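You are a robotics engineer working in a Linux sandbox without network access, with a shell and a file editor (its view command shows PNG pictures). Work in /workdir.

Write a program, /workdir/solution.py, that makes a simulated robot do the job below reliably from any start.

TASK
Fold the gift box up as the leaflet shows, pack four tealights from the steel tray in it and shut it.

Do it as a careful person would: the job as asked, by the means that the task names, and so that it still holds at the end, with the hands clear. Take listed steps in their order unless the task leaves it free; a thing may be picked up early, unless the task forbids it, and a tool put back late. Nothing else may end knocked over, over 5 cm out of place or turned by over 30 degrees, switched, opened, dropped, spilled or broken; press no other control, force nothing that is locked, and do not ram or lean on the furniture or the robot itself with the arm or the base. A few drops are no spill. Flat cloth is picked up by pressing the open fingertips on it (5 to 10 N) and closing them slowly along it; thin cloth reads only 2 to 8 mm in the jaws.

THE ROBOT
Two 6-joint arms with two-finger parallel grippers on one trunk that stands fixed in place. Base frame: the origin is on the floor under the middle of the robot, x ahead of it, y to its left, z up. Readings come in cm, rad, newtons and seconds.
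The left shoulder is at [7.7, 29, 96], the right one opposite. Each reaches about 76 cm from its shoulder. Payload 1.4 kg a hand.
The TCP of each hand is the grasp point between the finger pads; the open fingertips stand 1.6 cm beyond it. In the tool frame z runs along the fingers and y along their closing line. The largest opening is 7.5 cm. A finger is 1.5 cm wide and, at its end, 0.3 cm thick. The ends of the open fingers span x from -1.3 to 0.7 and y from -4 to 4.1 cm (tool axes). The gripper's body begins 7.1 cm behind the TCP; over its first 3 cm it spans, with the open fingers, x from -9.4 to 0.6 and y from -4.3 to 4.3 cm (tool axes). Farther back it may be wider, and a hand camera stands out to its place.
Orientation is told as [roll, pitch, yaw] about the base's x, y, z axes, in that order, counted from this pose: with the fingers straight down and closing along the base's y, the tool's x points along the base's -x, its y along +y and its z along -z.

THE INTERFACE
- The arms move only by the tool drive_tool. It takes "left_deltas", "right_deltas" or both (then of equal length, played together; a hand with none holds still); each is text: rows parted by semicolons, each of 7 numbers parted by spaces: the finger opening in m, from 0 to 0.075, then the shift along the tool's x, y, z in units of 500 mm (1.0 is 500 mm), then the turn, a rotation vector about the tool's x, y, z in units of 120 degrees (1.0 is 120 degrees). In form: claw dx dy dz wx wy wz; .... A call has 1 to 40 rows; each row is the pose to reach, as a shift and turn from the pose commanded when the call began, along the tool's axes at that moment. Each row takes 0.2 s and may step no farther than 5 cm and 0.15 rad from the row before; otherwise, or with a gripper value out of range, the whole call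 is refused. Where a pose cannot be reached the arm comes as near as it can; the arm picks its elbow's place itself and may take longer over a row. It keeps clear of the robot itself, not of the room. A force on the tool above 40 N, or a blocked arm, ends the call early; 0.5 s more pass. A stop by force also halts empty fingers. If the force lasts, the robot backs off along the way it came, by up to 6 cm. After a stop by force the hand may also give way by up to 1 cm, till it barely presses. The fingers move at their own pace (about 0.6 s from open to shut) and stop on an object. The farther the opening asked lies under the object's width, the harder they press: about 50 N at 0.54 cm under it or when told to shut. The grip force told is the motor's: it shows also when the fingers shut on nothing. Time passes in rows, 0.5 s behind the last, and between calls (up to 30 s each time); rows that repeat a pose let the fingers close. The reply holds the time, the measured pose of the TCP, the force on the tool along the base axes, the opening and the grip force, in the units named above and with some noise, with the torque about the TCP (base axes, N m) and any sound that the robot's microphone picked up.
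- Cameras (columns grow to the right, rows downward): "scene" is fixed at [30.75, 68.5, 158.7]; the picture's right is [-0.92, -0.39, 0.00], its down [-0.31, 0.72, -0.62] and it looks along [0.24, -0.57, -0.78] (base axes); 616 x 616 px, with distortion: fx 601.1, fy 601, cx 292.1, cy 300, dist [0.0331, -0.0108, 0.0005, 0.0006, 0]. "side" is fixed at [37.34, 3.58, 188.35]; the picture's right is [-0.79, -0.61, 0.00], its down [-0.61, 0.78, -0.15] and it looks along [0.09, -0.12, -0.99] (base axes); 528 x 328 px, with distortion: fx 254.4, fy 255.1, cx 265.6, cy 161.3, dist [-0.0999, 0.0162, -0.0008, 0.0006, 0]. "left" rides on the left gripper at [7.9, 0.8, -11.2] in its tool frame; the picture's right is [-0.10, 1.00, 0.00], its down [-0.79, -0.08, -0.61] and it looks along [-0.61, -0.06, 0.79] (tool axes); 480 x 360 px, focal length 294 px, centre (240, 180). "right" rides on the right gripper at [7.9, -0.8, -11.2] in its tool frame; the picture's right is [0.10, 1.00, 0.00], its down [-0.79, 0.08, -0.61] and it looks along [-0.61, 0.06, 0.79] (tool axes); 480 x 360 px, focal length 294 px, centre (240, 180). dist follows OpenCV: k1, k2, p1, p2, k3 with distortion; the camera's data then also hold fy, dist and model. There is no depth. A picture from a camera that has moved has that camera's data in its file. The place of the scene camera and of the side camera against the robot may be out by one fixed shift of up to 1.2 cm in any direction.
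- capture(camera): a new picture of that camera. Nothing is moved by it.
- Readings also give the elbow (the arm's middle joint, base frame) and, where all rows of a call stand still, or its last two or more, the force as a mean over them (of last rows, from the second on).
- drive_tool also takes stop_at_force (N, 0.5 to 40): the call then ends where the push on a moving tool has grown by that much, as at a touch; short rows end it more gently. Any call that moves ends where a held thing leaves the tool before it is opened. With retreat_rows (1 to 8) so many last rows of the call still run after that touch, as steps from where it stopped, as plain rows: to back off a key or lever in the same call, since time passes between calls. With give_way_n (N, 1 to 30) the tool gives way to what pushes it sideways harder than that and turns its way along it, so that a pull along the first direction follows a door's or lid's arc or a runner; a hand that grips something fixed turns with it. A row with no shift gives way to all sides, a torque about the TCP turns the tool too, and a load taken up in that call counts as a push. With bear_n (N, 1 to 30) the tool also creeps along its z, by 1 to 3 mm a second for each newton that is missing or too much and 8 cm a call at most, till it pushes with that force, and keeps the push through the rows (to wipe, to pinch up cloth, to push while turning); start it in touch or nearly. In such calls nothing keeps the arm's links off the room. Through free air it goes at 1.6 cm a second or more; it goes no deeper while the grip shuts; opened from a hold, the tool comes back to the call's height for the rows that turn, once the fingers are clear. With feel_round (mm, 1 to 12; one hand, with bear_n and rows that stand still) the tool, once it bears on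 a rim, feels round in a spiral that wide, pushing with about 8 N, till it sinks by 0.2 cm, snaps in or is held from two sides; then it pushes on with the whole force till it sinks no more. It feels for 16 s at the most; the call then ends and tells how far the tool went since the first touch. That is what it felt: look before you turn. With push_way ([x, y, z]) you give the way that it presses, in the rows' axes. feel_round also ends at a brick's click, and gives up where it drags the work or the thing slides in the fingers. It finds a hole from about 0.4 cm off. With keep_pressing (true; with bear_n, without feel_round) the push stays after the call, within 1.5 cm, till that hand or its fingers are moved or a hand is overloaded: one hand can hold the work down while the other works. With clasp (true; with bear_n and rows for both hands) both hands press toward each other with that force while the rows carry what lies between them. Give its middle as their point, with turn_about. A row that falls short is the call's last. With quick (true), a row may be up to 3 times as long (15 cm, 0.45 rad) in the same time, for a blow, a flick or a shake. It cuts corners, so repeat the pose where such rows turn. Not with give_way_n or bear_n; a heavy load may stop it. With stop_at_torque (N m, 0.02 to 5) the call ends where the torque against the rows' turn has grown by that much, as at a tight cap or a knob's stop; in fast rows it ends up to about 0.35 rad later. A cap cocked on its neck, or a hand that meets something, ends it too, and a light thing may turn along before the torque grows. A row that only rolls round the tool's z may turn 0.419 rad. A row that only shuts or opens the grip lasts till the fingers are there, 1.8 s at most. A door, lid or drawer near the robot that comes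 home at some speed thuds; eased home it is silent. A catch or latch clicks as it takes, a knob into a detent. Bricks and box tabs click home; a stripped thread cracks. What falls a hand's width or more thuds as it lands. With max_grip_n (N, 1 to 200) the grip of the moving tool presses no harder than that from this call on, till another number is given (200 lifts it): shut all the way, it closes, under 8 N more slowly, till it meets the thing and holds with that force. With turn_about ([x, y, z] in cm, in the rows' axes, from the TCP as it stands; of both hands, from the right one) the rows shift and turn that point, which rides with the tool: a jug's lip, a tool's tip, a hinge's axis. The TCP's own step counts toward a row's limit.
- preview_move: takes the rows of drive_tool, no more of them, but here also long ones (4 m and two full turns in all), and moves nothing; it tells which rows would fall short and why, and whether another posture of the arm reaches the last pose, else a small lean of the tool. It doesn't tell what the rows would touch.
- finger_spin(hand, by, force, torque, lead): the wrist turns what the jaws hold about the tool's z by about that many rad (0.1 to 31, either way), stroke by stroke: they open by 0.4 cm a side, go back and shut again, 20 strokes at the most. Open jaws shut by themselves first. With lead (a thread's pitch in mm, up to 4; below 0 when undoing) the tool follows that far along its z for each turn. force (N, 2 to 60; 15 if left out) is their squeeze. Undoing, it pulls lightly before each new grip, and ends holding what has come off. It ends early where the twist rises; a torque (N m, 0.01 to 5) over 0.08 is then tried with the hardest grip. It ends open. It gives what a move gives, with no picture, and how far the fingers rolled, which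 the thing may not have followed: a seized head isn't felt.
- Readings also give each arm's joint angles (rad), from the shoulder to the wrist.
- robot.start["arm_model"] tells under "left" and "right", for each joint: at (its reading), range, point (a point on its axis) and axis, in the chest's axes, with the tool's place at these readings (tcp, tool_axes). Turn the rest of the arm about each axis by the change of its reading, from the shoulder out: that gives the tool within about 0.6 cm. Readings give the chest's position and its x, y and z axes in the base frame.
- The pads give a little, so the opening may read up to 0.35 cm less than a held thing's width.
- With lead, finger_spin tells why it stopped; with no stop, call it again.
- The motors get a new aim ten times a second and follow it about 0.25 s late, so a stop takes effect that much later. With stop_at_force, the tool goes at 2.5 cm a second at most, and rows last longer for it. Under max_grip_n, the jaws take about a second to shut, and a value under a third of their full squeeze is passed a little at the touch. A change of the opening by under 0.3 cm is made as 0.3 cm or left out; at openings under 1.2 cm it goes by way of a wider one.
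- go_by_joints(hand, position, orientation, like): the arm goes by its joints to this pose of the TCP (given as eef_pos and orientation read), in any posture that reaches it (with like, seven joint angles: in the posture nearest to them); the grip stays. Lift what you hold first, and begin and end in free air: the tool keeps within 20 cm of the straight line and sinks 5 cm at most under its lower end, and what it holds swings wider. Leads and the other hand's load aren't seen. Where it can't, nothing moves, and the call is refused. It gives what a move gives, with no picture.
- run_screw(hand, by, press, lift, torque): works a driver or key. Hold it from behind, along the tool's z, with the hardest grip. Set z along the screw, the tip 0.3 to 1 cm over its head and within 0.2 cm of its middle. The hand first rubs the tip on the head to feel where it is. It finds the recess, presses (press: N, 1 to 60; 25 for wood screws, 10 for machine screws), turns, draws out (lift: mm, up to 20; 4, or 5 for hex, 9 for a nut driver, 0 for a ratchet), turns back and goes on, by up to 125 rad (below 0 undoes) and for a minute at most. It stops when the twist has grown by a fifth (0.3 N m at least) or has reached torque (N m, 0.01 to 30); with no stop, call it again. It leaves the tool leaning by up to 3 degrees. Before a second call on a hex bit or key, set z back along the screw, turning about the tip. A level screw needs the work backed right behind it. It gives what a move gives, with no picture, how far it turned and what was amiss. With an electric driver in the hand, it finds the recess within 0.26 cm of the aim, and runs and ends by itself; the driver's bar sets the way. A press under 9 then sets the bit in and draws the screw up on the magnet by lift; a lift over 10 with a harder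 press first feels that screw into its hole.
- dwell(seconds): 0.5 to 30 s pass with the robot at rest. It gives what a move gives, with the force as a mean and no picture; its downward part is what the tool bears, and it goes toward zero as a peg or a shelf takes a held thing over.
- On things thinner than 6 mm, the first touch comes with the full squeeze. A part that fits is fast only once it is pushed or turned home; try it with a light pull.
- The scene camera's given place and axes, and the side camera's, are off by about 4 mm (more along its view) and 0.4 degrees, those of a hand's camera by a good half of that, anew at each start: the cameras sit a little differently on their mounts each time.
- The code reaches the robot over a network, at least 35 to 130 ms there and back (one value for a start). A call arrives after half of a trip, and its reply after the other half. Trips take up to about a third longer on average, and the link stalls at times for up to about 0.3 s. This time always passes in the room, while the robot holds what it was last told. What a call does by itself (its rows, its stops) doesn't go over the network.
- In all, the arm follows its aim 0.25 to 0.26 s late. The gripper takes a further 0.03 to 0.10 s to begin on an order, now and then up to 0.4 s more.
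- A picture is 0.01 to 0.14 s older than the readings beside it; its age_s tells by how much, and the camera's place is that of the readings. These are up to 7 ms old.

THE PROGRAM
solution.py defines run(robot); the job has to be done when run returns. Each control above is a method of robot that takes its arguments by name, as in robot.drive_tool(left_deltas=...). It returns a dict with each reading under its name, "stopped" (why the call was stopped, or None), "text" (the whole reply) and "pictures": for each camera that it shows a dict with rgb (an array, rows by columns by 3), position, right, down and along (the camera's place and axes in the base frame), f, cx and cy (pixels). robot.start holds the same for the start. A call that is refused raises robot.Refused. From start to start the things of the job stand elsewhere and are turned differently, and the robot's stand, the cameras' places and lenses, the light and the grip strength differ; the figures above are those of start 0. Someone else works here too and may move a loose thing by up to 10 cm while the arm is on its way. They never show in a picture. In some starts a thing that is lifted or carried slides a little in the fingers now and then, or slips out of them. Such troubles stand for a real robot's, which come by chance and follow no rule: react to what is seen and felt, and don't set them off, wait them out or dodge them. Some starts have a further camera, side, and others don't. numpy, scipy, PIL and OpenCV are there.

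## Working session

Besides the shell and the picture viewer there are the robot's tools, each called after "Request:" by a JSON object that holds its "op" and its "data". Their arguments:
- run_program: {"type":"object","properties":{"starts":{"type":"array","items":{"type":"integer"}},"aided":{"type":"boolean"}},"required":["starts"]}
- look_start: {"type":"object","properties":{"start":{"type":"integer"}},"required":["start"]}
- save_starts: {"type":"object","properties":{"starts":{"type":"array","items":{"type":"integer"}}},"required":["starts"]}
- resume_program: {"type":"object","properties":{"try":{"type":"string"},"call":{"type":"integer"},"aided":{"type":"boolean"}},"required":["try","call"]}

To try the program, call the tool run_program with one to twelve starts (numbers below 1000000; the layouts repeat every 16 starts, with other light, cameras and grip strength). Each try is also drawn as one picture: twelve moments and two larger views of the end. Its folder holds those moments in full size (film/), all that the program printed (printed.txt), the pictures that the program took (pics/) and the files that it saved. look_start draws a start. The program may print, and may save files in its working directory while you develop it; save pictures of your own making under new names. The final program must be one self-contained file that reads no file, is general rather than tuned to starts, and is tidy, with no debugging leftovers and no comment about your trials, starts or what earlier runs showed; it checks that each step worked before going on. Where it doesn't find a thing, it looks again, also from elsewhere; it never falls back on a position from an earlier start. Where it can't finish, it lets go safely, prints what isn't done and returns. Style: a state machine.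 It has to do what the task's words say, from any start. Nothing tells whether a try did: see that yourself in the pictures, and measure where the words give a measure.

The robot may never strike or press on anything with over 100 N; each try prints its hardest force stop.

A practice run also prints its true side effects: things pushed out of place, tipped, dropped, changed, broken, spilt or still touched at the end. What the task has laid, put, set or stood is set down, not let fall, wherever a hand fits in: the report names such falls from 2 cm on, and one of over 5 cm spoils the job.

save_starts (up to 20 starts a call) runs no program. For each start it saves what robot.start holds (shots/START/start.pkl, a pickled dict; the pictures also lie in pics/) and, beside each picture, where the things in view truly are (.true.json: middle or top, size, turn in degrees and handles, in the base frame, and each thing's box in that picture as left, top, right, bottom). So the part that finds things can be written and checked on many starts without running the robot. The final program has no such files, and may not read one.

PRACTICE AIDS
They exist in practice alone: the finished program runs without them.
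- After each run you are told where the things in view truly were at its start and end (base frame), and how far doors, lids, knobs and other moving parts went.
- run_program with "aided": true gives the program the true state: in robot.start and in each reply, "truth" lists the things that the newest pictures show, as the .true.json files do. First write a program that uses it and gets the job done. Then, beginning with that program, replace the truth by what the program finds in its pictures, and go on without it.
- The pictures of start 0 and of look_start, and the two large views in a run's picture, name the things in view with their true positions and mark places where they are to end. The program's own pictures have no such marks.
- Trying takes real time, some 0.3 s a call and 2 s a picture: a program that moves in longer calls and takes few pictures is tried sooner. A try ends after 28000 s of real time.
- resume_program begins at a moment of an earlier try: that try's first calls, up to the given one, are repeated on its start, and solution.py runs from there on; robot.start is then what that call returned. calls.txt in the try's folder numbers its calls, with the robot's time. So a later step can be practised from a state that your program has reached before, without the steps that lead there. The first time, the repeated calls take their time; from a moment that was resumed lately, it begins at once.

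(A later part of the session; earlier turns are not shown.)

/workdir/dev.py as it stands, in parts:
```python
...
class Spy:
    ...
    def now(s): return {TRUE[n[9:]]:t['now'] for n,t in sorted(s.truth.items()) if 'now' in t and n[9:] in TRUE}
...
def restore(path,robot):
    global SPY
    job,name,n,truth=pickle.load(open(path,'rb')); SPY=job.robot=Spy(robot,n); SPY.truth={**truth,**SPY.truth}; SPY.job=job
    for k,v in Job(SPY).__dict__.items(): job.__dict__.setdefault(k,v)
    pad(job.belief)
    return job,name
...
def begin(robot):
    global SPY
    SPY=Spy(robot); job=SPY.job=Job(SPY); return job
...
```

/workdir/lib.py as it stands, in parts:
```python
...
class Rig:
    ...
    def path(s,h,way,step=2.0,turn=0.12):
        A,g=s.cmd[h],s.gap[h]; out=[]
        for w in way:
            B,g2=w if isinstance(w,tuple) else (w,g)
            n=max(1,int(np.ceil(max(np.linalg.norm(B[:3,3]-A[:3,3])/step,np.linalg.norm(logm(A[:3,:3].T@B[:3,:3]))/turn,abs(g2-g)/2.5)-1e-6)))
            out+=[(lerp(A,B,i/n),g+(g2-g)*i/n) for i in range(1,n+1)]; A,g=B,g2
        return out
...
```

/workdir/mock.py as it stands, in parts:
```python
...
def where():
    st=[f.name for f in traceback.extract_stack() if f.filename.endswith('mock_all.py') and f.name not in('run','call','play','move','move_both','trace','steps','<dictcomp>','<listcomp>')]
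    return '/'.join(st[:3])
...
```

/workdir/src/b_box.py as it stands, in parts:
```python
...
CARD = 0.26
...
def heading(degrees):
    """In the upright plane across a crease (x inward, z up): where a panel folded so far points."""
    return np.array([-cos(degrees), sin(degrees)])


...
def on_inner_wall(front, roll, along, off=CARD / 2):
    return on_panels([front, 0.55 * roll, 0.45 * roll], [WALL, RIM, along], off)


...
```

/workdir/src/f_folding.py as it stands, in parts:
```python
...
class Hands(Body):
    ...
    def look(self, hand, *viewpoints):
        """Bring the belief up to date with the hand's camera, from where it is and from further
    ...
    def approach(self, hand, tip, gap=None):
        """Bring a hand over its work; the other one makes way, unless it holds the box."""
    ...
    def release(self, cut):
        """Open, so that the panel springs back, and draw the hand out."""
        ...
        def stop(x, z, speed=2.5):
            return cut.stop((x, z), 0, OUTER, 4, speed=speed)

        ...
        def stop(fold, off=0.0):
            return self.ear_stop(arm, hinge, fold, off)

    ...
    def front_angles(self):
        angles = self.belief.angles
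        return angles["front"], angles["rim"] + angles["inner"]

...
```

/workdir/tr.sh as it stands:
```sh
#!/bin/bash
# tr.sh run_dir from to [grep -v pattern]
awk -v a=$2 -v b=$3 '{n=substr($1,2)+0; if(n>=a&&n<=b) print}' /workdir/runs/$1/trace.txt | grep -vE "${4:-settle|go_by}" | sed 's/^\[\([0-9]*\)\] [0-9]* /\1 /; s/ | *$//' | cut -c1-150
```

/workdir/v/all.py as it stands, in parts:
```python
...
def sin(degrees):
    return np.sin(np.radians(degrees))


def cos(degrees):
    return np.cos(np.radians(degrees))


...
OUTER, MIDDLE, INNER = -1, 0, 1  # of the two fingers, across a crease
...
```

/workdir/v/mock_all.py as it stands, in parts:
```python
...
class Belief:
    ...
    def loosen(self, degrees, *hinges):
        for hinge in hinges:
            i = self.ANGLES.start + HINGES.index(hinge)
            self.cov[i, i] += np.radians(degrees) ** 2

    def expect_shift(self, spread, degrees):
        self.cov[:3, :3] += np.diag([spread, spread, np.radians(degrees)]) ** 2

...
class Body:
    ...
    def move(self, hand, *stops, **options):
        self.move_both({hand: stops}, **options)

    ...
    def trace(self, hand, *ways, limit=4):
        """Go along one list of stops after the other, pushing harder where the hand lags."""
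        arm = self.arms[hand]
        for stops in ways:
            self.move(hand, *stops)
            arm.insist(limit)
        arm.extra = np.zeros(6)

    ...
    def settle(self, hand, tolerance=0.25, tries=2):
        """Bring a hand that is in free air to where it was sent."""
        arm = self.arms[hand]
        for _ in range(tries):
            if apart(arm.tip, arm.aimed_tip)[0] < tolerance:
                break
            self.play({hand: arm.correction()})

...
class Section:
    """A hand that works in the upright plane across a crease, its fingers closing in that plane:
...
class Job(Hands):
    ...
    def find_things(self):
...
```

```bash
cd /workdir && sed -n '/def press_down/,/def release/p' old/src_075/f_folding.py; sed -n '/def press_down/,/def release/p' runs/069_start12/all.py | head -70; sed -n 1,30p src/b_box.py
```

```text
    def press_down(self, cut, foot, length, angle, lean):
        """Set the inner finger on the card, at most `foot` inside the crease, and the outer one
        beyond the panel's edge. Returns where the inner one has come to stand."""
        hand = cut.arm.hand
        foot = min(foot, 6.6 - length * cos(angle))
        self.move(hand, cut.stop((foot, length * sin(angle) + 1.3), lean, INNER, 7.5, speed=2))
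        self.settle(hand)
        self.move(hand, cut.stop((foot, -0.4), lean, INNER, 7.5, speed=0.8),
                  cut.stop((foot, -0.4), lean, INNER, 7.5, (0, -10), 1, share=0.5))
        return cut.where(INNER)

    def release(self, cut, lean):
    def press_down(self, cut, foot, length, angle):
        """Set the inner finger on the card, at most `foot` inside the crease, and the outer one
        on the table beyond the panel's edge. Returns where the inner one has come to stand."""
        hand = cut.arm.hand
        foot = min(foot, 6.6 - length * cos(angle))
        self.move(hand, cut.stop((foot, length * sin(angle) + 1.3), 2, INNER, 7.5, speed=2))
        self.settle(hand)
        self.move(hand, cut.stop((foot, -0.4), 2, INNER, 7.5, speed=0.8),
                  cut.stop((foot, -0.4), 2, INNER, 7.5, (0, -14), 1, share=0.3))
        return cut.where(INNER)

    def release(self, cut, foot, lean):


# ---------------------------------------------------------------- the box's cut
# Box frame: origin under the middle of the floor, y toward the lid, z up.
# Panels of the +x side end in "+", their mirror images in "-".

CARD = 0.26
HALF_WIDTH, HALF_LENGTH, EAR_CREASE = 8.15, 8.65, 8.32
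WALL, RIM, INNER_WALL, LID, FLAP, WING = 4.77, 0.68, 4.68, 16.3, 3.83, 4.01


class Panel:
    """A convex piece of card, hinged on its parent; the outline lies in the flat blank."""

    def __init__(self, parent, pivot, axis, outline):
        self.parent = parent
        self.pivot = np.array([*pivot, CARD / 2])
        self.axis = np.array([*axis, 0.0])
        outline = np.array(outline, float)
        self.corners = np.c_[outline, np.zeros(len(outline))]
        sides = np.roll(outline, -1, 0) - outline
        outward = np.c_[sides[:, 1], -sides[:, 0], np.zeros(len(sides))]
        self.normals = np.vstack([outward, [0, 0, 1], [0, 0, -1]])
        self.levels = np.r_[(outward[:, :2] * outline).sum(1), CARD, 0]
        samples, tangents = [], []
        for corner, side in zip(outline, sides):
            length = np.linalg.norm(side)
            count = max(1, int(length / 0.55))
            samples += [[*(corner + side * (i + 0.5) / count), 0] for i in range(count)]
            tangents += [[*(side / length), 0]] * count
```

```bash
cd /workdir && sed -n '/    def pinch/,/    def flatten/p' runs/069_start12/all.py | head -50; grep -h "pinch" runs/069_start1[24]/trace.txt | grep -v "settle\|release" | sed 's/^\[\([0-9]*\)\] [0-9]* /\1 /; s/ | *$//' | cut -c1-100 | head -24
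```

```text
    def pinch(self, cut, length, angle, top=120, end=None):
        """The inner finger holds the card down; the outer one catches the panel's edge and lifts
        it, up to `top`, as the hand tilts. Closing then folds it on, to `end`.
        Returns whether the edge stayed on the finger."""
        hand, flat, push = cut.arm.hand, angle == 0, (0, -PRESS)
        foot = self.press_down(cut, 7 if end is None else 3.4, length, angle)
        inside = foot[0]
        span = inside + length * cos(angle)
        if flat:  # as the hand stays, closing tips it onto the outer finger
            catch = cut.stop(foot, NICK["lean"], INNER, 7.5, push, 1, length - 0.5, NICK["share"])
        else:
            catch = cut.stop(foot, 2, INNER, span, push, 1, span - 2)
        self.move(hand, cut.stop(foot, NICK["lean"] if flat else 2, INNER, 7.5, push, 1, share=0.3), *[catch] * 5,
                  max_grip_n=NICK["grip"] if flat else 15)
        if cut.arm.opening < (length - 0.2 if flat else span - 1.3):
            self.release(cut, foot, 2)
            return False
        if flat:
            foot, inside = cut.where(INNER), cut.arm.opening - length
        way, overlap = [], length * sin(angle)
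        for fold in np.arange(angle, top, 5):
            edge = np.array([inside + length * cos(fold), length * sin(fold)])
            chord = np.linalg.norm(edge)
            tilt = (azimuth(edge) - np.degrees(np.arcsin(overlap / chord))
                    - 2 * max(0, 1 - (fold - angle) / 30))
            if tilt > (36 if end is None or end > 120 else 25):
                break
            way.append((tilt, np.sqrt(chord ** 2 - overlap ** 2)))
            if fold - tilt > 65:
                break
        (tilt, gap), least = way[-1], 0.0
        if end is not None:
            least = max(1.2, inside * cos(tilt) + length * cos(end - tilt))
            way += [(tilt, g) for g in np.linspace(gap, least + CARD, 7)[1:]]
        stops = [cut.stop(foot, -t, INNER, g, push, 0.6, max(g - 2, least)) for t, g in way]
        for i in range(0, len(stops), 10 if flat else 5):
            self.move(hand, *stops[i:i + (10 if flat else 5)])
        kept = cut.arm.opening > way[-1][1] - 1.2
        self.release(cut, foot, -tilt)
        return kept

    def flatten(self, cut, length, angle, least, seconds):
13 pinch/press_down l 10.7,0.0,1.2 err 0.6,0.0,0.0 g7.5 N0 |  | 49.8 35.0 -169
16 pinch/press_down l 10.4,-0.0,-0.4 err 0.4,-0.0,0.1 g7.5 N0 |  | 49.8 35.0 -169
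17 pinch l 10.9,-0.1,-0.6 err 0.5,-0.1,-0.1 g6.4 N12 |  | 49.2 35.0 -168
18 pinch l 10.8,0.0,-0.1 err -0.1,0.0,-0.1 g6.3 N6 | s+=17 | 49.2 35.0 -168
21 pinch/press_down l 10.6,0.1,1.1 err 0.5,0.1,-0.1 g7.5 N0 |  | 49.2 35.0 -168
23 pinch/press_down l 10.4,-0.1,-0.4 err 0.3,-0.1,0.1 g7.5 N0 |  | 49.2 35.0 -168
24 pinch l 10.6,-0.1,-0.6 err 0.2,-0.1,-0.1 g6.7 N6 |  | 48.9 34.9 -168
25 pinch l 10.3,-0.1,0.0 err -0.2,-0.1,-0.1 g6.6 N8 | s+=16 | 48.9 34.9 -168
28 pinch/press_down l 10.8,0.0,1.1 err 0.7,0.0,-0.1 g7.5 N0 |  | 48.9 34.9 -168
31 pinch/press_down l 10.4,-0.1,-0.4 err 0.3,-0.1,0.1 g7.5 N0 |  | 48.9 34.9 -168
32 pinch l 11.5,-0.2,-0.6 err 1.1,-0.2,0.0 g5.2 N6 |  | 48.6 34.9 -168
33 pinch l 11.1,-0.1,-0.0 err -0.3,-0.1,-0.1 g5.0 N6 | s+=18 | 48.6 34.9 -168
36 pinch/press_down l 10.8,0.0,1.1 err 0.7,0.0,-0.1 g7.5 N0 |  | 48.6 34.9 -168
39 pinch/press_down l 10.2,-0.2,-0.4 err 0.2,-0.2,0.2 g7.5 N0 |  | 48.6 34.9 -168
40 pinch l 11.1,-0.2,-0.6 err 0.8,-0.2,-0.2 g6.5 N8 |  | 48.1 34.9 -168
41 pinch l 10.6,-0.2,0.0 err -0.4,-0.2,0.0 g6.3 N8 | s+=17 | 48.1 34.9 -168
44 pinch/press_down l 10.7,-0.0,1.2 err 0.6,-0.0,-0.0 g7.5 N0 |  | 48.1 34.9 -168
46 pinch/press_down l 10.3,-0.2,-0.3 err 0.2,-0.2,0.2 g7.5 N0 |  | 48.1 34.9 -168
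47 pinch l 10.7,-0.3,-0.5 err 0.4,-0.3,-0.1 g6.0 N11 |  | 47.7 34.8 -167
48 pinch l 10.7,-0.2,0.1 err 0.0,-0.2,-0.1 g6.0 N6 | s+=18 | 47.7 34.8 -167
51 pinch/press_down l 10.8,0.0,1.2 err 0.7,0.0,0.0 g7.3 N0 |  | 47.7 34.8 -167
54 pinch/press_down l 10.2,-0.2,-0.4 err 0.1,-0.2,0.1 g7.3 N1 |  | 47.7 34.8 -167
55 pinch l 10.8,-0.3,-0.5 err 0.5,-0.3,0.0 g5.8 N15 |  | 47.4 34.8 -167
56 pinch l 10.6,-0.3,0.1 err -0.1,-0.3,-0.1 g5.8 N11 | s+=18 | 47.4 34.8 -167
```

```bash
cd /workdir && cat > ex4.py <<'E'
from ex3 import *
def nick2(job,cut,length,bias=0.35,P1=15,reaim=3,P2=19,e1=0.35,e2=0.7,top=16,L=3.5,gap0=None,tilt0=-2):
    arm=cut.arm; H=arm.hand; outside=-length-0.6; spy=job.robot; log=[]
    def W(): 
        w=cut.where(INNER); log.append('th%.0f l%.1f in%.2f g%.2f N%.0f'%(sum(spy.now()[h] for h in ([cut.hinge] if cut.hinge!='rim' else ['rim','inner'])),cut.lean,w[0],arm.opening,arm.squeeze))
    def level(o): return cut.stop((outside-np.interp(o,(length,length+1.2),(bias,0)),-0.3),L,OUTER,7.5,(0,-P1),0.5,o,0)
    def tilted(t,less): return cut.stop(foot,-t,INNER,gap,(0,-P2),0.5,gap-less)
    job.move(H,cut.stop((outside,1),L,OUTER,7.5,speed=2)); job.settle(H,0.2)
    try:
        job.move(H,cut.stop((outside,-0.3),L,OUTER,7.5,speed=0.8),*[level(o) for o in np.linspace(7.5,length,12)],level(length),max_grip_n=35); W()
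        if reaim:
            mid=cut.where(MIDDLE); job.move(H,*[cut.stop(mid,L,MIDDLE,length,(0,-P1),0.5)]*reaim); W()
        foot,gap=cut.where(INNER),arm.opening
        job.move(H,tilted(tilt0,e1),tilted(4,e1),tilted(12,e2),tilted(top,e2)); W()
    except Stopped as e: log.append('STOP '+str(e)[11:18]+('F' if 'force' in str(e) else 'B'))
    th=spy.now()[cut.hinge]; job.release(cut); return th,' | '.join(log)
def bench(robot,variants,rounds=3):
    job=begin(robot); job.find_things(); job.parked.add('right')
    cut=min((Section(job.arms['left'],h,a) for h in SIDES for a in (-4,0,4)),key=lambda c:c.awkwardness+0.05*abs(c.along))
    job.approach('left',cut.stop((2,14)).tip,7.5); job.look('left'); job.look('left',cut.stop((-3.5,8.5)))
    for r in range(rounds):
        for name,v in variants.items():
            th,log=nick2(job,cut,WALL,**v); print('R',name,'OK' if th>6 else 'no',log,'rest %.0f'%job.robot.now()[cut.hinge])
            job.belief.expect_shift(0.6,2); job.belief.loosen(2,cut.hinge); job.look('left')
E
cat > solution.py <<'E'
import sys; sys.path.insert(0,'/workdir')
from ex4 import *
def run(robot):
    bench(robot,dict(A=dict(bias=0,reaim=0),B=dict(),C=dict(bias=0.6,reaim=0),D=dict(bias=0.35,e1=0,e2=0.35)),2)
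E
```

```text
(no output)
```

Request:
{"op": "run_program", "data": {"starts": [0,8,13,5], "aided": true}}

```text
start 0: the program ran to its end; ended at 124 s after 72 calls; force stops 0; side effects: none; picture: runs/082_start0/film.png
truly, at the start (base frame, cm): gift box middle [52.7, 27.2, 74.1], turned -170.0 degrees; tealight middle [52.4, -17.1, 75.4], turned 69.0 degrees; gift box inside top [52.7, 27.1, 74.3], turned -170.0 degrees; tealight middle [53.8, -26.0, 75.4], turned 29.0 degrees; tealight middle [44.3, -18.4, 75.4], turned 49.0 degrees; tealight middle [45.7, -27.3, 75.4], turned 9.0 degrees; gift box right back ear middle [44.3, 14.5, 74.1], turned to 0.0 degrees (shut 90.0, open 0.0); gift box right lid wing middle [47.3, 3.9, 74.1], turned to 0.0 degrees (shut 90.0, open 0.0); gift box right side middle [42.3, 25.3, 74.1], turned to 0.0 degrees (shut 90.0, open 0.0); gift box back wall middle [54.7, 16.4, 74.1], turned to -0.0 degrees (shut 90.0, open 0.0); leaflet middle [48.0, -64.4, 125.3], turned -180.0 degrees; gift box lid middle [56.6, 6.0, 74.1], turned to 0.0 degrees (shut 90.0, open 0.0); gift box right front ear middle [40.3, 36.4, 74.1], turned to -0.0 degrees (shut 90.0, open 0.0); gift box lid flap middle [58.5, -3.9, 74.1], turned to 0.0 degrees (shut 90.0, open 0.0); gift box front wall middle [50.7, 38.1, 74.1], turned to -0.0 degrees (shut 90.0, open 0.0); gift box left back ear middle [65.1, 18.3, 74.1], turned to 0.0 degrees (shut 90.0, open 0.0)
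truly, at the end (base frame, cm): gift box middle [54.1, 27.2, 74.2], turned -172.0 degrees; tealight middle [52.4, -17.1, 75.4], turned 69.0 degrees; gift box inside top [54.1, 27.1, 74.3], turned -172.0 degrees; tealight middle [53.8, -26.0, 75.4], turned 29.0 degrees; tealight middle [44.3, -18.4, 75.4], turned 49.0 degrees; tealight middle [45.7, -27.3, 75.4], turned 9.0 degrees; gift box right side middle [43.6, 25.7, 74.4], turned to 6.2 degrees (shut 90.0, open 0.0); gift box right back ear middle [45.2, 14.8, 74.4], turned to 0.1 degrees (shut 90.0, open 0.0); gift box front wall middle [52.5, 38.2, 74.2], turned to 0.0 degrees (shut 90.0, open 0.0); gift box back wall middle [55.6, 16.3, 74.2], turned to 0.0 degrees (shut 90.0, open 0.0); gift box right front ear middle [42.0, 36.8, 74.4], turned to 0.0 degrees (shut 90.0, open 0.0); gift box wall top middle [52.1, 40.9, 74.2], turned to -0.0 degrees (shut 90.0, open 0.0); gift box left side middle [64.5, 28.7, 74.2], turned to 0.0 degrees (shut 90.0, open 0.0); gift box inner wall middle [51.7, 43.6, 74.2], turned to -0.0 degrees (shut 90.0, open 0.0); gift box left back ear middle [66.1, 17.8, 74.2], turned to 0.0 degrees (shut 90.0, open 0.0); gift box left front ear middle [62.9, 39.9, 74.2], turned to 0.1 degrees (shut 90.0, open 0.0)
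truly, parts that move: gift box right back ear turns from 90 (shut) to 0 (open) degrees: 0 at the start, 0 to 0.1 on the way, 0.1 at the end; gift box right lid wing turns from 90 (shut) to 0 (open) degrees: 0 at the start, 0 to 0 on the way, 0 at the end; gift box right side turns from 90 (shut) to 0 (open) degrees: 0 at the start, 0 to 23 on the way, 6.2 at the end; gift box back wall turns from 90 (shut) to 0 (open) degrees: -0 at the start, -0 to -0 on the way, 0 at the end; gift box lid turns from 90 (shut) to 0 (open) degrees: 0 at the start, 0 to 0 on the way, 0 at the end; gift box right front ear turns from 90 (shut) to 0 (open) degrees: -0 at the start, -0 to 0.1 on the way, 0 at the end; gift box lid flap turns from 90 (shut) to 0 (open) degrees: 0 at the start, 0 to 0 on the way, 0 at the end; gift box front wall turns from 90 (shut) to 0 (open) degrees: -0 at the start, -0 to 0.2 on the way, 0 at the end

start 8: the program ran to its end; ended at 115 s after 68 calls; force stops 1, the hardest at 40 N; side effects: none; picture: runs/082_start8/film.png
truly, at the start (base frame, cm): gift box middle [49.7, 36.2, 74.1], turned -156.0 degrees; tealight middle [48.1, -16.2, 75.4], turned 110.0 degrees; gift box inside top [49.8, 36.0, 74.3], turned -156.0 degrees; tealight middle [42.8, -22.4, 75.4], turned 90.0 degrees; tealight middle [49.7, -28.2, 75.4], turned 50.0 degrees; tealight middle [55.0, -22.0, 75.4], turned 70.0 degrees; steel tray middle [48.9, -22.2, 74.6], turned -130.0 degrees; gift box right back ear middle [44.5, 21.8, 74.1], turned to 0.0 degrees (shut 90.0, open 0.0); gift box right lid wing middle [49.7, 12.2, 74.1], turned to 0.0 degrees (shut 90.0, open 0.0); gift box right side middle [40.0, 31.9, 74.1], turned to -0.0 degrees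 (shut 90.0, open 0.0); gift box back wall middle [54.1, 26.0, 74.1], turned to -0.0 degrees (shut 90.0, open 0.0); gift box lid middle [58.4, 16.3, 74.1], turned to 0.0 degrees (shut 90.0, open 0.0); gift box right front ear middle [35.6, 42.2, 74.1], turned to -0.0 degrees (shut 90.0, open 0.0); gift box lid flap middle [62.4, 7.1, 74.1], turned to 0.0 degrees (shut 90.0, open 0.0)
truly, at the end (base frame, cm): gift box middle [50.6, 36.4, 74.2], turned -158.0 degrees; tealight middle [48.1, -16.2, 75.4], turned 110.0 degrees; gift box inside top [50.6, 36.3, 74.3], turned -158.0 degrees; tealight middle [42.8, -22.4, 75.4], turned 90.0 degrees; tealight middle [49.7, -28.2, 75.4], turned 50.0 degrees; tealight middle [55.0, -22.0, 75.4], turned 70.0 degrees; gift box right side middle [40.8, 32.5, 74.5], turned to 8.6 degrees (shut 90.0, open 0.0); gift box right back ear middle [44.9, 22.3, 74.5], turned to 0.0 degrees (shut 90.0, open 0.0); gift box right front ear middle [36.6, 42.9, 74.5], turned to 0.1 degrees (shut 90.0, open 0.0); gift box front wall middle [46.4, 46.7, 74.2], turned to 0.2 degrees (shut 90.0, open 0.0); gift box back wall middle [54.7, 26.1, 74.2], turned to 0.0 degrees (shut 90.0, open 0.0); gift box wall top middle [45.4, 49.2, 74.2], turned to -0.0 degrees (shut 90.0, open 0.0); gift box left side middle [60.4, 40.4, 74.2], turned to 0.0 degrees (shut 90.0, open 0.0); gift box inner wall middle [44.4, 51.7, 74.2], turned to -0.0 degrees (shut 90.0, open 0.0); gift box left back ear middle [64.5, 30.1, 74.2], turned to 0.1 degrees (shut 90.0, open 0.0); gift box left front ear middle [56.2, 50.8, 74.2], turned to 0.1 degrees (shut 90.0, open 0.0)
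truly, parts that move: gift box right back ear turns from 90 (shut) to 0 (open) degrees: 0 at the start, 0 to 0 on the way, 0 at the end; gift box right lid wing turns from 90 (shut) to 0 (open) degrees: 0 at the start, 0 to 0 on the way, 0 at the end; gift box right side turns from 90 (shut) to 0 (open) degrees: -0 at the start, -0 to 26.8 on the way, 8.6 at the end; gift box back wall turns from 90 (shut) to 0 (open) degrees: -0 at the start, -0 to -0 on the way, 0 at the end; gift box lid turns from 90 (shut) to 0 (open) degrees: 0 at the start, 0 to 0 on the way, 0 at the end; gift box right front ear turns from 90 (shut) to 0 (open) degrees: -0 at the start, -0 to 0.2 on the way, 0.1 at the end; gift box lid flap turns from 90 (shut) to 0 (open) degrees: 0 at the start, 0 to 0 on the way, 0 at the end; gift box front wall turns from 90 (shut) to 0 (open) degrees: -0 at the start, -0 to 0.3 on the way, 0.2 at the end

start 13: the program ran to its end; ended at 120 s after 73 calls; force stops 0; side effects: none; picture: runs/082_start13/film.png
truly, at the start (base frame, cm): gift box middle [47.4, 37.1, 74.1], turned 19.0 degrees; tealight middle [54.9, -5.4, 75.4], turned 42.0 degrees; gift box inside top [47.4, 37.3, 74.3], turned 19.0 degrees; tealight middle [44.3, -11.3, 75.4], turned -18.0 degrees; tealight middle [47.1, -2.8, 75.4], turned 22.0 degrees; tealight middle [52.1, -13.9, 75.4], turned 2.0 degrees; leaflet middle [43.0, -59.4, 125.3], turned -180.0 degrees; gift box left front ear middle [41.1, 23.0, 74.1], turned to -0.0 degrees (shut 90.0, open 0.0); gift box left side middle [37.4, 33.7, 74.1], turned to 0.0 degrees (shut 90.0, open 0.0); gift box inner wall middle [52.8, 21.5, 74.1], turned to 0.0 degrees (shut 90.0, open 0.0);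 gift box wall top middle [51.9, 24.0, 74.1], turned to -0.0 degrees (shut 90.0, open 0.0); gift box front wall middle [51.0, 26.6, 74.1], turned to -0.0 degrees (shut 90.0, open 0.0); gift box left back ear middle [33.9, 44.1, 74.1], turned to 0.0 degrees (shut 90.0, open 0.0); steel tray middle [49.6, -8.4, 74.6], turned 162.0 degrees; gift box right front ear middle [61.1, 29.9, 74.1], turned to -0.0 degrees (shut 90.0, open 0.0)
truly, at the end (base frame, cm): gift box middle [48.1, 37.1, 74.2], turned 18.0 degrees; tealight middle [54.9, -5.4, 75.4], turned 42.0 degrees; gift box inside top [48.1, 37.3, 74.3], turned 18.0 degrees; tealight middle [44.3, -11.3, 75.4], turned -18.0 degrees; tealight middle [47.1, -2.8, 75.4], turned 22.0 degrees; tealight middle [52.1, -13.9, 75.4], turned 2.0 degrees; gift box left side middle [38.1, 33.9, 74.5], turned to 8.4 degrees (shut 90.0, open 0.0); gift box left back ear middle [34.8, 44.5, 74.5], turned to 0.1 degrees (shut 90.0, open 0.0); gift box back wall middle [44.8, 47.7, 74.2], turned to 0.0 degrees (shut 90.0, open 0.0); gift box left front ear middle [41.5, 23.2, 74.5], turned to 0.1 degrees (shut 90.0, open 0.0); gift box front wall middle [51.5, 26.5, 74.2], turned to 0.1 degrees (shut 90.0, open 0.0); gift box wall top middle [52.3, 23.9, 74.2], turned to -0.0 degrees (shut 90.0, open 0.0); gift box right side middle [58.2, 40.3, 74.2], turned to 0.0 degrees (shut 90.0, open 0.0); gift box inner wall middle [53.1, 21.4, 74.2], turned to -0.0 degrees (shut 90.0, open 0.0); gift box right back ear middle [54.9, 50.8, 74.2], turned to 0.0 degrees (shut 90.0, open 0.0); gift box right front ear middle [61.6, 29.6, 74.2], turned to 0.0 degrees (shut 90.0, open 0.0)
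truly, parts that move: gift box left front ear turns from 90 (shut) to 0 (open) degrees: -0 at the start, -0 to 0.2 on the way, 0.1 at the end; gift box left side turns from 90 (shut) to 0 (open) degrees: 0 at the start, 0 to 26.1 on the way, 8.4 at the end; gift box inner wall turns from 90 (shut) to 0 (open) degrees: 0 at the start, 0 to 0 on the way, -0 at the end; gift box wall top turns from 90 (shut) to 0 (open) degrees: -0 at the start, -0 to -0 on the way, -0 at the end; gift box front wall turns from 90 (shut) to 0 (open) degrees: -0 at the start, -0 to 0.3 on the way, 0.1 at the end; gift box left back ear turns from 90 (shut) to 0 (open) degrees: 0 at the start, 0 to 0.1 on the way, 0.1 at the end; gift box right front ear turns from 90 (shut) to 0 (open) degrees: -0 at the start, -0 to 0.1 on the way, 0 at the end; gift box back wall turns from 90 (shut) to 0 (open) degrees: -0 at the start, -0 to 0.1 on the way, 0 at the end

start 5: the program crashed; ended at 99 s after 57 calls; force stops 1, the hardest at 44 N; side effects: gift is still touched; picture: runs/082_start5/film.png
truly, at the start (base frame, cm): gift box middle [29.9, 38.0, 74.1], turned -162.0 degrees; tealight middle [34.6, -19.3, 75.4], turned 21.0 degrees; gift box inside top [29.9, 37.8, 74.3], turned -162.0 degrees; tealight middle [42.3, -16.4, 75.4], turned 41.0 degrees; tealight middle [39.1, -8.0, 75.4], turned 81.0 degrees; tealight middle [31.4, -10.9, 75.4], turned 61.0 degrees; steel tray middle [36.9, -13.6, 74.6], turned -159.0 degrees; gift box lid flap middle [39.9, 7.9, 74.1], turned to 0.0 degrees (shut 90.0, open 0.0); gift box right lid wing middle [27.8, 14.2, 74.1], turned to 0.0 degrees (shut 90.0, open 0.0); gift box right back ear middle [23.4, 24.2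, 74.1], turned to 0.0 degrees (shut 90.0, open 0.0); gift box back wall middle [33.4, 27.5, 74.1], turned to -0.0 degrees (shut 90.0, open 0.0); gift box lid middle [36.7, 17.5, 74.1], turned to 0.0 degrees (shut 90.0, open 0.0); gift box right side middle [19.9, 34.7, 74.1], turned to 0.0 degrees (shut 90.0, open 0.0); gift box left lid wing middle [45.9, 20.2, 74.1], turned to 0.0 degrees (shut 90.0, open 0.0); gift box left back ear middle [43.4, 30.9, 74.1], turned to 0.0 degrees (shut 90.0, open 0.0); gift box left side middle [39.9, 41.4, 74.1], turned to 0.0 degrees (shut 90.0, open 0.0)
truly, at the end (base frame, cm): gift box middle [27.5, 37.0, 74.1], turned -159.0 degrees; tealight middle [34.6, -19.3, 75.4], turned 21.0 degrees; gift box inside top [27.6, 36.8, 74.3], turned -159.0 degrees; tealight middle [42.3, -16.4, 75.4], turned 41.0 degrees; tealight middle [39.1, -8.0, 75.4], turned 81.0 degrees; tealight middle [31.4, -10.9, 75.4], turned 61.0 degrees; gift box left side middle [37.3, 40.8, 74.6], turned to 9.9 degrees (shut 90.0, open 0.0); gift box left front ear middle [33.2, 51.3, 74.6], turned to -0.0 degrees (shut 90.0, open 0.0); gift box left back ear middle [41.3, 30.5, 74.6], turned to 0.0 degrees (shut 90.0, open 0.0); gift box front wall middle [23.5, 47.3, 74.2], turned to 0.1 degrees (shut 90.0, open 0.0); gift box back wall middle [31.5, 26.7, 74.2], turned to 0.0 degrees (shut 90.0, open 0.0); gift box wall top middle [22.5, 49.8, 74.2], turned to -0.0 degrees (shut 90.0, open 0.0); gift box inner wall middle [21.5, 52.4, 74.2], turned to -0.0 degrees (shut 90.0, open 0.0); gift box right side middle [17.7, 33.1, 74.2], turned to 0.0 degrees (shut 90.0, open 0.0); gift box left lid wing middle [44.4, 20.0, 74.2], turned to 0.1 degrees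 (shut 90.0, open 0.0); gift box right front ear middle [13.6, 43.6, 74.2], turned to 0.1 degrees (shut 90.0, open 0.0)
truly, parts that move: gift box lid flap turns from 90 (shut) to 0 (open) degrees: 0 at the start, 0 to 0 on the way, 0 at the end; gift box right lid wing turns from 90 (shut) to 0 (open) degrees: 0 at the start, 0 to 0 on the way, 0 at the end; gift box right back ear turns from 90 (shut) to 0 (open) degrees: 0 at the start, 0 to 0.1 on the way, 0.1 at the end; gift box back wall turns from 90 (shut) to 0 (open) degrees: -0 at the start, -0 to -0 on the way, 0 at the end; gift box lid turns from 90 (shut) to 0 (open) degrees: 0 at the start, 0 to 0 on the way, 0 at the end; gift box right side turns from 90 (shut) to 0 (open) degrees: 0 at the start, 0 to 0 on the way, 0 at the end; gift box left lid wing turns from 90 (shut) to 0 (open) degrees: 0 at the start, 0 to 0.1 on the way, 0.1 at the end; gift box left back ear turns from 90 (shut) to 0 (open) degrees: 0 at the start, 0 to 0 on the way, 0 at the end
Traceback (most recent call last):
  File "solution.py", line 4, in run
    bench(robot,dict(A=dict(bias=0,reaim=0),B=dict(),C=dict(bias=0.6,reaim=0),D=dict(bias=0.35,e1=0,e2=0.35)),2)
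    ~~~~~^^^^^^^^^^^^^^^^^^^^^^^^^^^^^^^^^^^^^^^^^^^^^^^^^^^^^^^^^^^^^^^^^^^^^^^^^^^^^^^^^^^^^^^^^^^^^^^^^^^^^^^
  File "/workdir/ex4.py", line 23, in bench
    th,log=nick2(job,cut,WALL,**v); print('R',name,'OK' if th>6 else 'no',log,'rest %.0f'%job.robot.now()[cut.hinge])
           ~~~~~^^^^^^^^^^^^^^^^^^
  File "/workdir/ex4.py", line 16, in nick2
    th=spy.now()[cut.hinge]; job.release(cut); return th,' | '.join(log)
                             ~~~~~~~~~~~^^^^^
  File "/workdir/runs/082_start5/all.py", line 1228, in release
    self.move(arm.hand, cut.stop(foot, lean, INNER, arm.gap, (0, -6), 1),
    ~~~~~~~~~^^^^^^^^^^^^^^^^^^^^^^^^^^^^^^^^^^^^^^^^^^^^^^^^^^^^^^^^^^^^
  File "/workdir/runs/082_start5/all.py", line 1022, in move
    self.move_both({hand: stops}, **options)
    ~~~~~~~~~~~~~~^^^^^^^^^^^^^^^^^^^^^^^^^^
  File "/workdir/runs/082_start5/all.py", line 1025, in move_both
    self.play({hand: self.arms[hand].commands(self.arms[hand].steps(stops))
    ~~~~~~~~~^^^^^^^^^^^^^^^^^^^^^^^^^^^^^^^^^^^^^^^^^^^^^^^^^^^^^^^^^^^^^^
  File "/workdir/runs/082_start5/all.py", line 1012, in play
    raise Stopped(stop or "out of reach")
dev.Stopped: stopped in row 2 (left hand): the force on the tool passed its limit at 44 N (the readings are from after the stop); the commanded pose is now the measured one
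```

```bash
cd /workdir && for s in 0 8 13 5; do echo "# $s"; grep "^R" runs/082_start$s/log.txt | cut -c3-; done
```

```text
# 0
A no th0 l2.3 in0.29 g5.02 N10 | th0 l-15.9 in-0.01 g4.31 N0 rest 0
B no th0 l2.9 in0.05 g4.91 N7 | th0 l3.6 in-0.14 g4.75 N0 | th0 l-16.0 in-0.32 g4.07 N0 rest 0
C OK th0 l3.2 in-0.17 g4.75 N0 | th19 l-16.0 in-0.28 g4.47 N20 rest 2
D no th4 l2.9 in0.06 g4.93 N8 | th4 l3.5 in-0.08 g4.75 N0 | th4 l-15.9 in-0.14 g4.40 N0 rest 4
A OK th6 l2.2 in0.20 g4.93 N9 | th19 l-16.2 in-0.08 g4.47 N20 rest 4
B OK th5 l3.1 in-0.02 g4.77 N3 | th5 l3.6 in-0.11 g4.71 N0 | th20 l-16.5 in-0.31 g4.40 N20 rest 4
C OK th5 l3.1 in-0.13 g4.75 N0 | th23 l-16.0 in-0.23 g4.49 N20 rest 6
D OK th6 l2.8 in0.07 g4.95 N7 | th6 l3.3 in-0.15 g4.80 N0 | th20 l-15.9 in-0.09 g4.71 N10 rest 6
# 8
A no STOP row 17 F rest 1
B OK th1 l3.1 in0.06 g4.88 N7 | th1 l3.5 in-0.07 g4.76 N0 | th18 l-15.9 in-0.20 g4.48 N23 rest 2
C OK th4 l3.2 in-0.21 g4.78 N0 | th22 l-15.9 in-0.32 g4.48 N22 rest 4
D OK th5 l3.0 in0.02 g4.88 N8 | th5 l3.5 in-0.17 g4.72 N0 | th19 l-16.0 in-0.08 g4.64 N12 rest 5
A OK th6 l2.2 in0.31 g5.08 N16 | th25 l-16.4 in-0.20 g4.52 N8 rest 7
B OK th7 l3.0 in-0.00 g4.92 N7 | th7 l3.5 in-0.19 g4.80 N0 | th26 l-16.0 in-0.33 g4.48 N22 rest 7
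C OK th8 l3.1 in-0.23 g4.78 N0 | th27 l-15.9 in-0.34 g4.48 N22 rest 8
D OK th8 l3.0 in-0.01 g4.88 N4 | th8 l3.6 in-0.09 g4.80 N0 | th25 l-16.1 in-0.09 g4.72 N12 rest 9
# 13
A no th1 l2.1 in0.21 g5.04 N13 | th0 l-16.5 in-0.30 g4.30 N0 rest 0
B OK th0 l2.9 in0.02 g4.88 N7 | th0 l3.4 in-0.17 g4.74 N0 | th18 l-15.9 in-0.30 g4.43 N22 rest 3
C OK th3 l3.1 in-0.23 g4.75 N0 | th21 l-16.2 in-0.37 g4.46 N32 rest 4
D OK th5 l3.1 in-0.02 g4.80 N3 | th5 l3.7 in-0.07 g4.72 N0 | th19 l-16.1 in-0.16 g4.64 N12 rest 5
A OK th6 l2.1 in0.10 g4.96 N12 | th22 l-16.4 in-0.21 g4.50 N15 rest 6
B OK th7 l3.0 in0.09 g4.90 N8 | th7 l3.3 in-0.17 g4.72 N0 | th26 l-16.1 in-0.24 g4.46 N25 rest 7
C OK th7 l3.2 in-0.22 g4.74 N0 | th26 l-16.1 in-0.40 g4.46 N25 rest 7
D OK th8 l2.9 in0.04 g4.90 N9 | th8 l3.4 in-0.12 g4.72 N0 | th20 l-16.0 in-0.12 g4.66 N12 rest 8
# 5
A OK th0 l3.0 in0.60 g5.02 N13 | th19 l-15.0 in0.86 g4.61 N12 rest 4
B OK th4 l3.7 in0.50 g4.84 N4 | th4 l3.6 in0.45 g4.84 N4 | th20 l-15.3 in0.59 g4.46 N30 rest 4
C OK th4 l3.9 in0.18 g4.73 N0 | th23 l-15.1 in0.48 g4.46 N20 rest 5
D OK th7 l3.7 in0.45 g4.90 N4 | th7 l3.5 in0.34 g4.90 N4 | th26 l-14.9 in0.75 g4.70 N7 rest 8
A OK th9 l3.2 in0.61 g4.90 N6 | th28 l-15.3 in0.78 g4.45 N10 rest 8
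B OK th9 l3.8 in0.44 g4.79 N2 | th9 l3.6 in0.39 g4.81 N2 | th29 l-15.6 in0.57 g4.39 N25 rest 9
```

```bash
cd /workdir && ./tr.sh 081_start2 228 250 'go_by|look|settle'; echo; ./tr.sh 081_start13 302 324 'go_by|look|settle'; echo; ./tr.sh 081_start11 231 251 'go_by|look|settle'; grep -n "def on_inner_wall" -B14 -A8 src/b_box.py
```

```text
229 roll_front_wall/tuck_front r -0.1,-13.5,6.9 err -0.1,-0.0,0.2 g4.7 N0 F3
231 roll_front_wall/tuck_front r -0.4,-8.8,6.0 err -0.4,-0.2,-0.5 g4.7 N0 F5 | fr=77 in=36 fe-=87 fe+=86 s+=78 rim=17
232 roll_front_wall/tuck_front r -0.3,-7.7,5.7 err -0.3,0.1,0.1 g4.7 N1 F2 | fr=86 in=39 fe-=89 fe+=88 rim=19
233 roll_front_wall/tuck_front r -0.2,-6.9,4.9 err -0.2,0.4,0.3 g4.7 N1 F1 | fr=91 in=51 fe-=93 fe+=94 rim=25
234 roll_front_wall/tuck_front r -0.1,-6.9,4.5 err -0.1,0.2,0.8 g4.4 N1 F9 | in=62 fe-=97 fe+=95 s+=79 rim=27
235 roll_front_wall/tuck_front r -0.1,-6.8,4.2 err -0.1,0.4,1.3 g3.7 N0 F12 | in=75 fe-=96 s+=81 rim=26
236 roll_front_wall/tuck_front r -0.1,-6.7,3.8 err -0.1,0.6,1.8 g3.4 N0 F16 | in=88 fe-=93 fe+=93 s+=82
237 roll_front_wall/tuck_front r -0.1,-6.7,3.3 err -0.1,0.6,2.2 g3.4 N1 F23 | in=95 s-=82
238 roll_front_wall/tuck_front r -0.0,-6.8,2.4 err -0.0,0.5,2.0 g3.3 N8 F21 | fr=90 in=106 fe-=90 s-=84 fe+=90 s+=84 rim=27
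239 roll_front_wall/tuck_front r -0.0,-6.9,2.1 err -0.0,0.5,1.7 g3.3 N5 F18 | in=107 fe-=92 fe+=92 rim=31
240 roll_front_wall/tuck_front r 0.1,-7.1,1.8 err 0.1,0.4,1.4 g2.6 N17 F9 | in=112 fe-=90 s-=86 fe+=90 s+=86 rim=39
241 roll_front_wall/tuck_front r 0.1,-7.7,1.6 err 0.1,0.2,1.3 g1.6 N3 F0 | in=122 s-=87 s+=87 rim=44
242 roll_front_wall/tuck_front r 0.2,-7.6,1.6 err 0.2,0.2,1.3 g1.6 N3 F5
243 roll_front_wall/tuck_front r 0.2,-7.9,1.4 err 0.2,0.2,1.1 g1.1 N8 F2 | rim=53 | 37.7 -3.4 0
244 roll_front_wall/tuck_front r 0.2,-7.9,1.4 err 0.2,0.2,1.1 g1.2 N2 F4 | in=120
245 roll_front_wall/tuck_front r 0.3,-8.2,1.4 err 0.3,0.6,1.0 g0.8 N42 F6 | in=122 rim=57
246 roll_front_wall/tuck_front r 0.2,-7.9,1.4 err 0.2,0.3,1.1 g0.8 N43 F10
247 roll_front_wall/tuck_front r 0.1,-7.9,1.3 err 0.1,0.4,1.0 g0.8 N42 F10 | in=121 rim=58
248 roll_front_wall/tuck_front r 0.6,-8.0,11.3 err 0.6,0.2,0.3 g3.0 N0 F2 | fr=52 in=71 fe-=85 fe+=82 rim=30 | 37.6 -4.4 -1

303 roll_front_wall/tuck_front r -0.2,-13.7,6.9 err -0.2,-0.2,0.2 g4.5 N0 F4 |  | 37.7 -4.1 1
306 roll_front_wall/tuck_front r -0.4,-8.7,6.1 err -0.4,-0.2,-0.4 g4.5 N0 F6 | fr=77 fe-=87 s-=83 rim=40
307 roll_front_wall/tuck_front r -0.2,-7.7,5.5 err -0.2,0.1,-0.1 g4.8 N1 F2 | fr=84 in=17 fe-=89 rim=47
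308 roll_front_wall/tuck_front r -0.1,-7.0,4.9 err -0.1,0.3,0.3 g4.8 N0 F1 | fr=90 in=21 fe-=96 rim=54
309 roll_front_wall/tuck_front r -0.1,-6.8,4.4 err -0.1,0.3,0.7 g4.2 N0 F7 | in=26 fe-=98 s-=85 fe+=94 rim=64
310 roll_front_wall/tuck_front r -0.1,-7.0,3.4 err -0.1,0.2,0.5 g3.6 N1 F7 | in=34 fe-=92 s-=88 fe+=92 s+=88 rim=82
311 roll_front_wall/tuck_front r 0.1,-7.1,2.2 err 0.1,0.2,0.2 g3.3 N1 F6 | in=41 s-=90 s+=90 rim=97
312 roll_front_wall/tuck_front r 0.2,-7.0,1.1 err 0.2,0.3,0.1 g3.3 N1 F5 | in=48 fe-=92
313 roll_front_wall/tuck_front r 0.4,-7.0,0.3 err 0.4,0.3,-0.1 g3.3 N1 F4 | in=52
314 roll_front_wall/tuck_front r 0.5,-7.1,0.2 err 0.5,0.2,-0.2 g3.3 N2 F5 | fe-=90 fe+=91
315 roll_front_wall/tuck_front r 0.3,-7.3,0.2 err 0.3,0.2,-0.1 g2.5 N18 F7 | fr=89 in=63 fe+=90 rim=96
316 roll_front_wall/tuck_front r 0.5,-8.1,0.3 err 0.5,-0.3,-0.0 g1.8 N0 F1 | fr=90 in=109 s-=88 s+=89 rim=70 | 37.8 -4.0 1
317 roll_front_wall/tuck_front r 0.4,-8.0,0.3 err 0.4,-0.1,-0.0 g1.8 N0 F2 |  | 37.8 -4.1 1
318 roll_front_wall/tuck_front r 0.5,-8.0,0.4 err 0.5,0.1,0.0 g1.2 N0 F3
319 roll_front_wall/tuck_front r 0.5,-8.3,0.4 err 0.5,0.5,0.1 g0.8 N54 F7 | in=107 rim=73
320 roll_front_wall/tuck_front r 0.3,-8.1,0.4 err 0.3,0.2,0.1 g0.8 N54 F4
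321 roll_front_wall/tuck_front r 0.3,-8.1,0.4 err 0.3,0.1,0.1 g0.8 N54 F4
322 roll_front_wall/tuck_front r 0.4,-7.9,11.1 err 0.4,0.3,0.1 g3.0 N0 F2 | in=104 rim=75

232 roll_front_wall/tuck_front l 0.1,-14.1,6.6 err 0.1,0.0,0.2 g4.4 N0 F5
233 roll_front_wall/tuck_front l 0.4,-8.6,6.2 err 0.4,-0.1,-0.3 g4.4 N0 F5 | fr=85 fe-=88 fe+=88 rim=16
234 roll_front_wall/tuck_front l 0.3,-7.9,5.7 err 0.3,-0.1,0.1 g4.8 N0 F5 | fr=90 in=32 fe-=93 fe+=92 rim=20
235 roll_front_wall/tuck_front l 0.1,-7.4,5.1 err 0.1,-0.0,0.5 g4.8 N0 F4 | fr=92 in=45 fe-=96 fe+=97 rim=27
236 roll_front_wall/tuck_front l 0.1,-7.0,4.6 err 0.1,0.1,0.8 g4.2 N0 F10 | in=66 fe-=95 s-=80 fe+=95
237 roll_front_wall/tuck_front l 0.1,-6.6,4.2 err 0.1,0.6,1.3 g3.8 N1 F14 | in=80 fe-=93 fe+=93 s+=80 rim=21
238 roll_front_wall/tuck_front l 0.0,-6.7,3.9 err 0.0,0.6,1.9 g3.4 N5 F19 | in=93 fe-=92 s-=81 fe+=92 rim=18
239 roll_front_wall/tuck_front l 0.1,-6.8,3.5 err 0.1,0.5,2.5 g3.4 N3 F23 | in=96 s+=82 rim=20
240 roll_front_wall/tuck_front l 0.1,-6.8,2.8 err 0.1,0.5,2.4 g3.4 N6 F23 | in=101 s-=83 s+=83 rim=25
241 roll_front_wall/tuck_front l 0.0,-6.8,2.4 err 0.0,0.5,2.1 g3.4 N7 F21 | fr=91 in=104 rim=28
242 roll_front_wall/tuck_front l -0.0,-7.1,2.2 err -0.0,0.5,1.8 g2.8 N27 F11 | fr=89 in=110 fe-=90 s-=85 fe+=90 s+=85 rim=35
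243 roll_front_wall/tuck_front l -0.1,-7.5,2.2 err -0.1,0.3,1.8 g2.1 N21 F9 | in=114 s-=86 s+=86 rim=41
244 roll_front_wall/tuck_front l -0.1,-8.0,2.1 err -0.1,0.1,1.7 g1.1 N7 F1 | fr=90 in=121 s-=88 s+=88 rim=52
245 roll_front_wall/tuck_front l -0.0,-8.0,2.0 err -0.0,0.2,1.7 g1.1 N6 F7
246 roll_front_wall/tuck_front l -0.2,-8.2,1.9 err -0.2,0.6,1.5 g0.8 N44 F8 | rim=57
247 roll_front_wall/tuck_front l -0.0,-7.9,1.8 err -0.0,0.3,1.5 g0.8 N44 F9
248 roll_front_wall/tuck_front l -0.0,-7.9,1.8 err -0.0,0.3,1.5 g0.8 N44 F12
249 roll_front_wall/tuck_front l -0.5,-7.8,11.1 err -0.5,0.4,0.1 g3.0 N0 F2 | fr=53 in=70 fe-=87 fe+=85 s+=84 rim=30 | 38.4 6.9 179
103-    return index, depth
104-
105-
106-def heading(degrees):
107-    """In the upright plane across a crease (x inward, z up): where a panel folded so far points."""
108-    return np.array([-cos(degrees), sin(degrees)])
109-
110-
111-def on_panels(folds, lengths, off=CARD / 2):
112-    """In that plane: the end of a row of panels, moved `off` the last one's outer face."""
113-    total = np.cumsum(folds)
114-    return [0, CARD / 2] + heading(total) @ lengths + off * heading(total[-1] - 90)
115-
116-
117:def on_inner_wall(front, roll, along, off=CARD / 2):
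118-    return on_panels([front, 0.55 * roll, 0.45 * roll], [WALL, RIM, along], off)
119-
120-
121-def on_lid(back, lid, along, off=CARD / 2):
122-    return on_panels([back, lid], [WALL, along], off)
```

```bash
cd /workdir && sed -n '/^def make_panels/,/^NAMES/p' src/b_box.py | head -40; cat > ex5.py <<'E'
from dev import *
import dev
def tuck(job,hand,finish):
    self=job; cut=Section(self.arms[hand],"front"); arm=cut.arm
    self.approach(hand,cut.stop((-5,14)).tip,5); self.look(hand); start=self.front_angles()
    def astride(front, roll, off=0.2, push=2.0):
        lean = np.interp(roll, (55, 80, 97, 113, 130), (50, 40, 30, 20, 12))
        point, outward = on_inner_wall(front, roll, 3.6, off), heading(front - 90)
        gap = ((point - [0, CARD / 2]) @ outward - CARD / 2) / (outward @ [cos(lean), sin(lean)])
        gap = np.clip(gap, 4.5 if roll < 95 else 3.3, 7.5)
        return cut.stop(point, lean, INNER, gap, push * heading(min(front + roll + 100, 265)), 1 if push else 2)
    def at_foot(z, gap, force, lean=0, x=-0.1): return cut.stop((x, z), lean, OUTER, gap, force, 1)
    self.move(hand, astride(*start, 3, 0), astride(*start, 1, 0)); self.settle(hand)
    self.trace(hand, *[[astride(*pair)] for pair in self.ROLL_WAY if pair[1] > min(start[1] + 5, 110)],
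               *[[at_foot(z, 3.3, (0, -2), 5, -0.3)] for z in (1.8, 0.9, 0.3, 0.2)], limit=6.5)
    for gap in (2.4, 1.8, 1.2, 0): self.move(hand, *[at_foot(0.35, gap, (1, -1))] * 2)
    finish(job,cut)
    self.move(hand, cut.stop((0.4, 1), gap=3, speed=1.5), cut.stop((0.4, 11), gap=3),max_grip_n=200)
def drag(job,cut):
    H=cut.arm.hand; arm=cut.arm
    for grip,lean in ((8,0),(14,0),(14,8),(14,-8)):
        print('grip',grip,lean,job.robot.n)
        job.move(H,*[cut.stop((0.33,cut.where(MIDDLE)[1]),gap=1.3)]*3,max_grip_n=200)
        job.move(H,cut.stop((0.33,3.3),lean,gap=1.3,speed=1)); job.settle(H)
        job.grip(H,0,grip)
        job.move(H,cut.stop((0.33,2.5),lean,force=(0,-12),speed=0.5))
        job.move(H,cut.stop((0.33,1.2),lean,force=(0,-22),speed=0.5),*[cut.stop((0.33,1.0),lean,force=(0,-22))]*3)
E
cat > solution.py <<'E'
import sys; sys.path.insert(0,'/workdir')
from ex5 import *
def run(robot):
    job,_=restore('/workdir/runs/081_start2/cp/225_roll_front_wall.pkl',robot)
    tuck(job,job.front_hand,drag)
E
```

```text
(no output)
```

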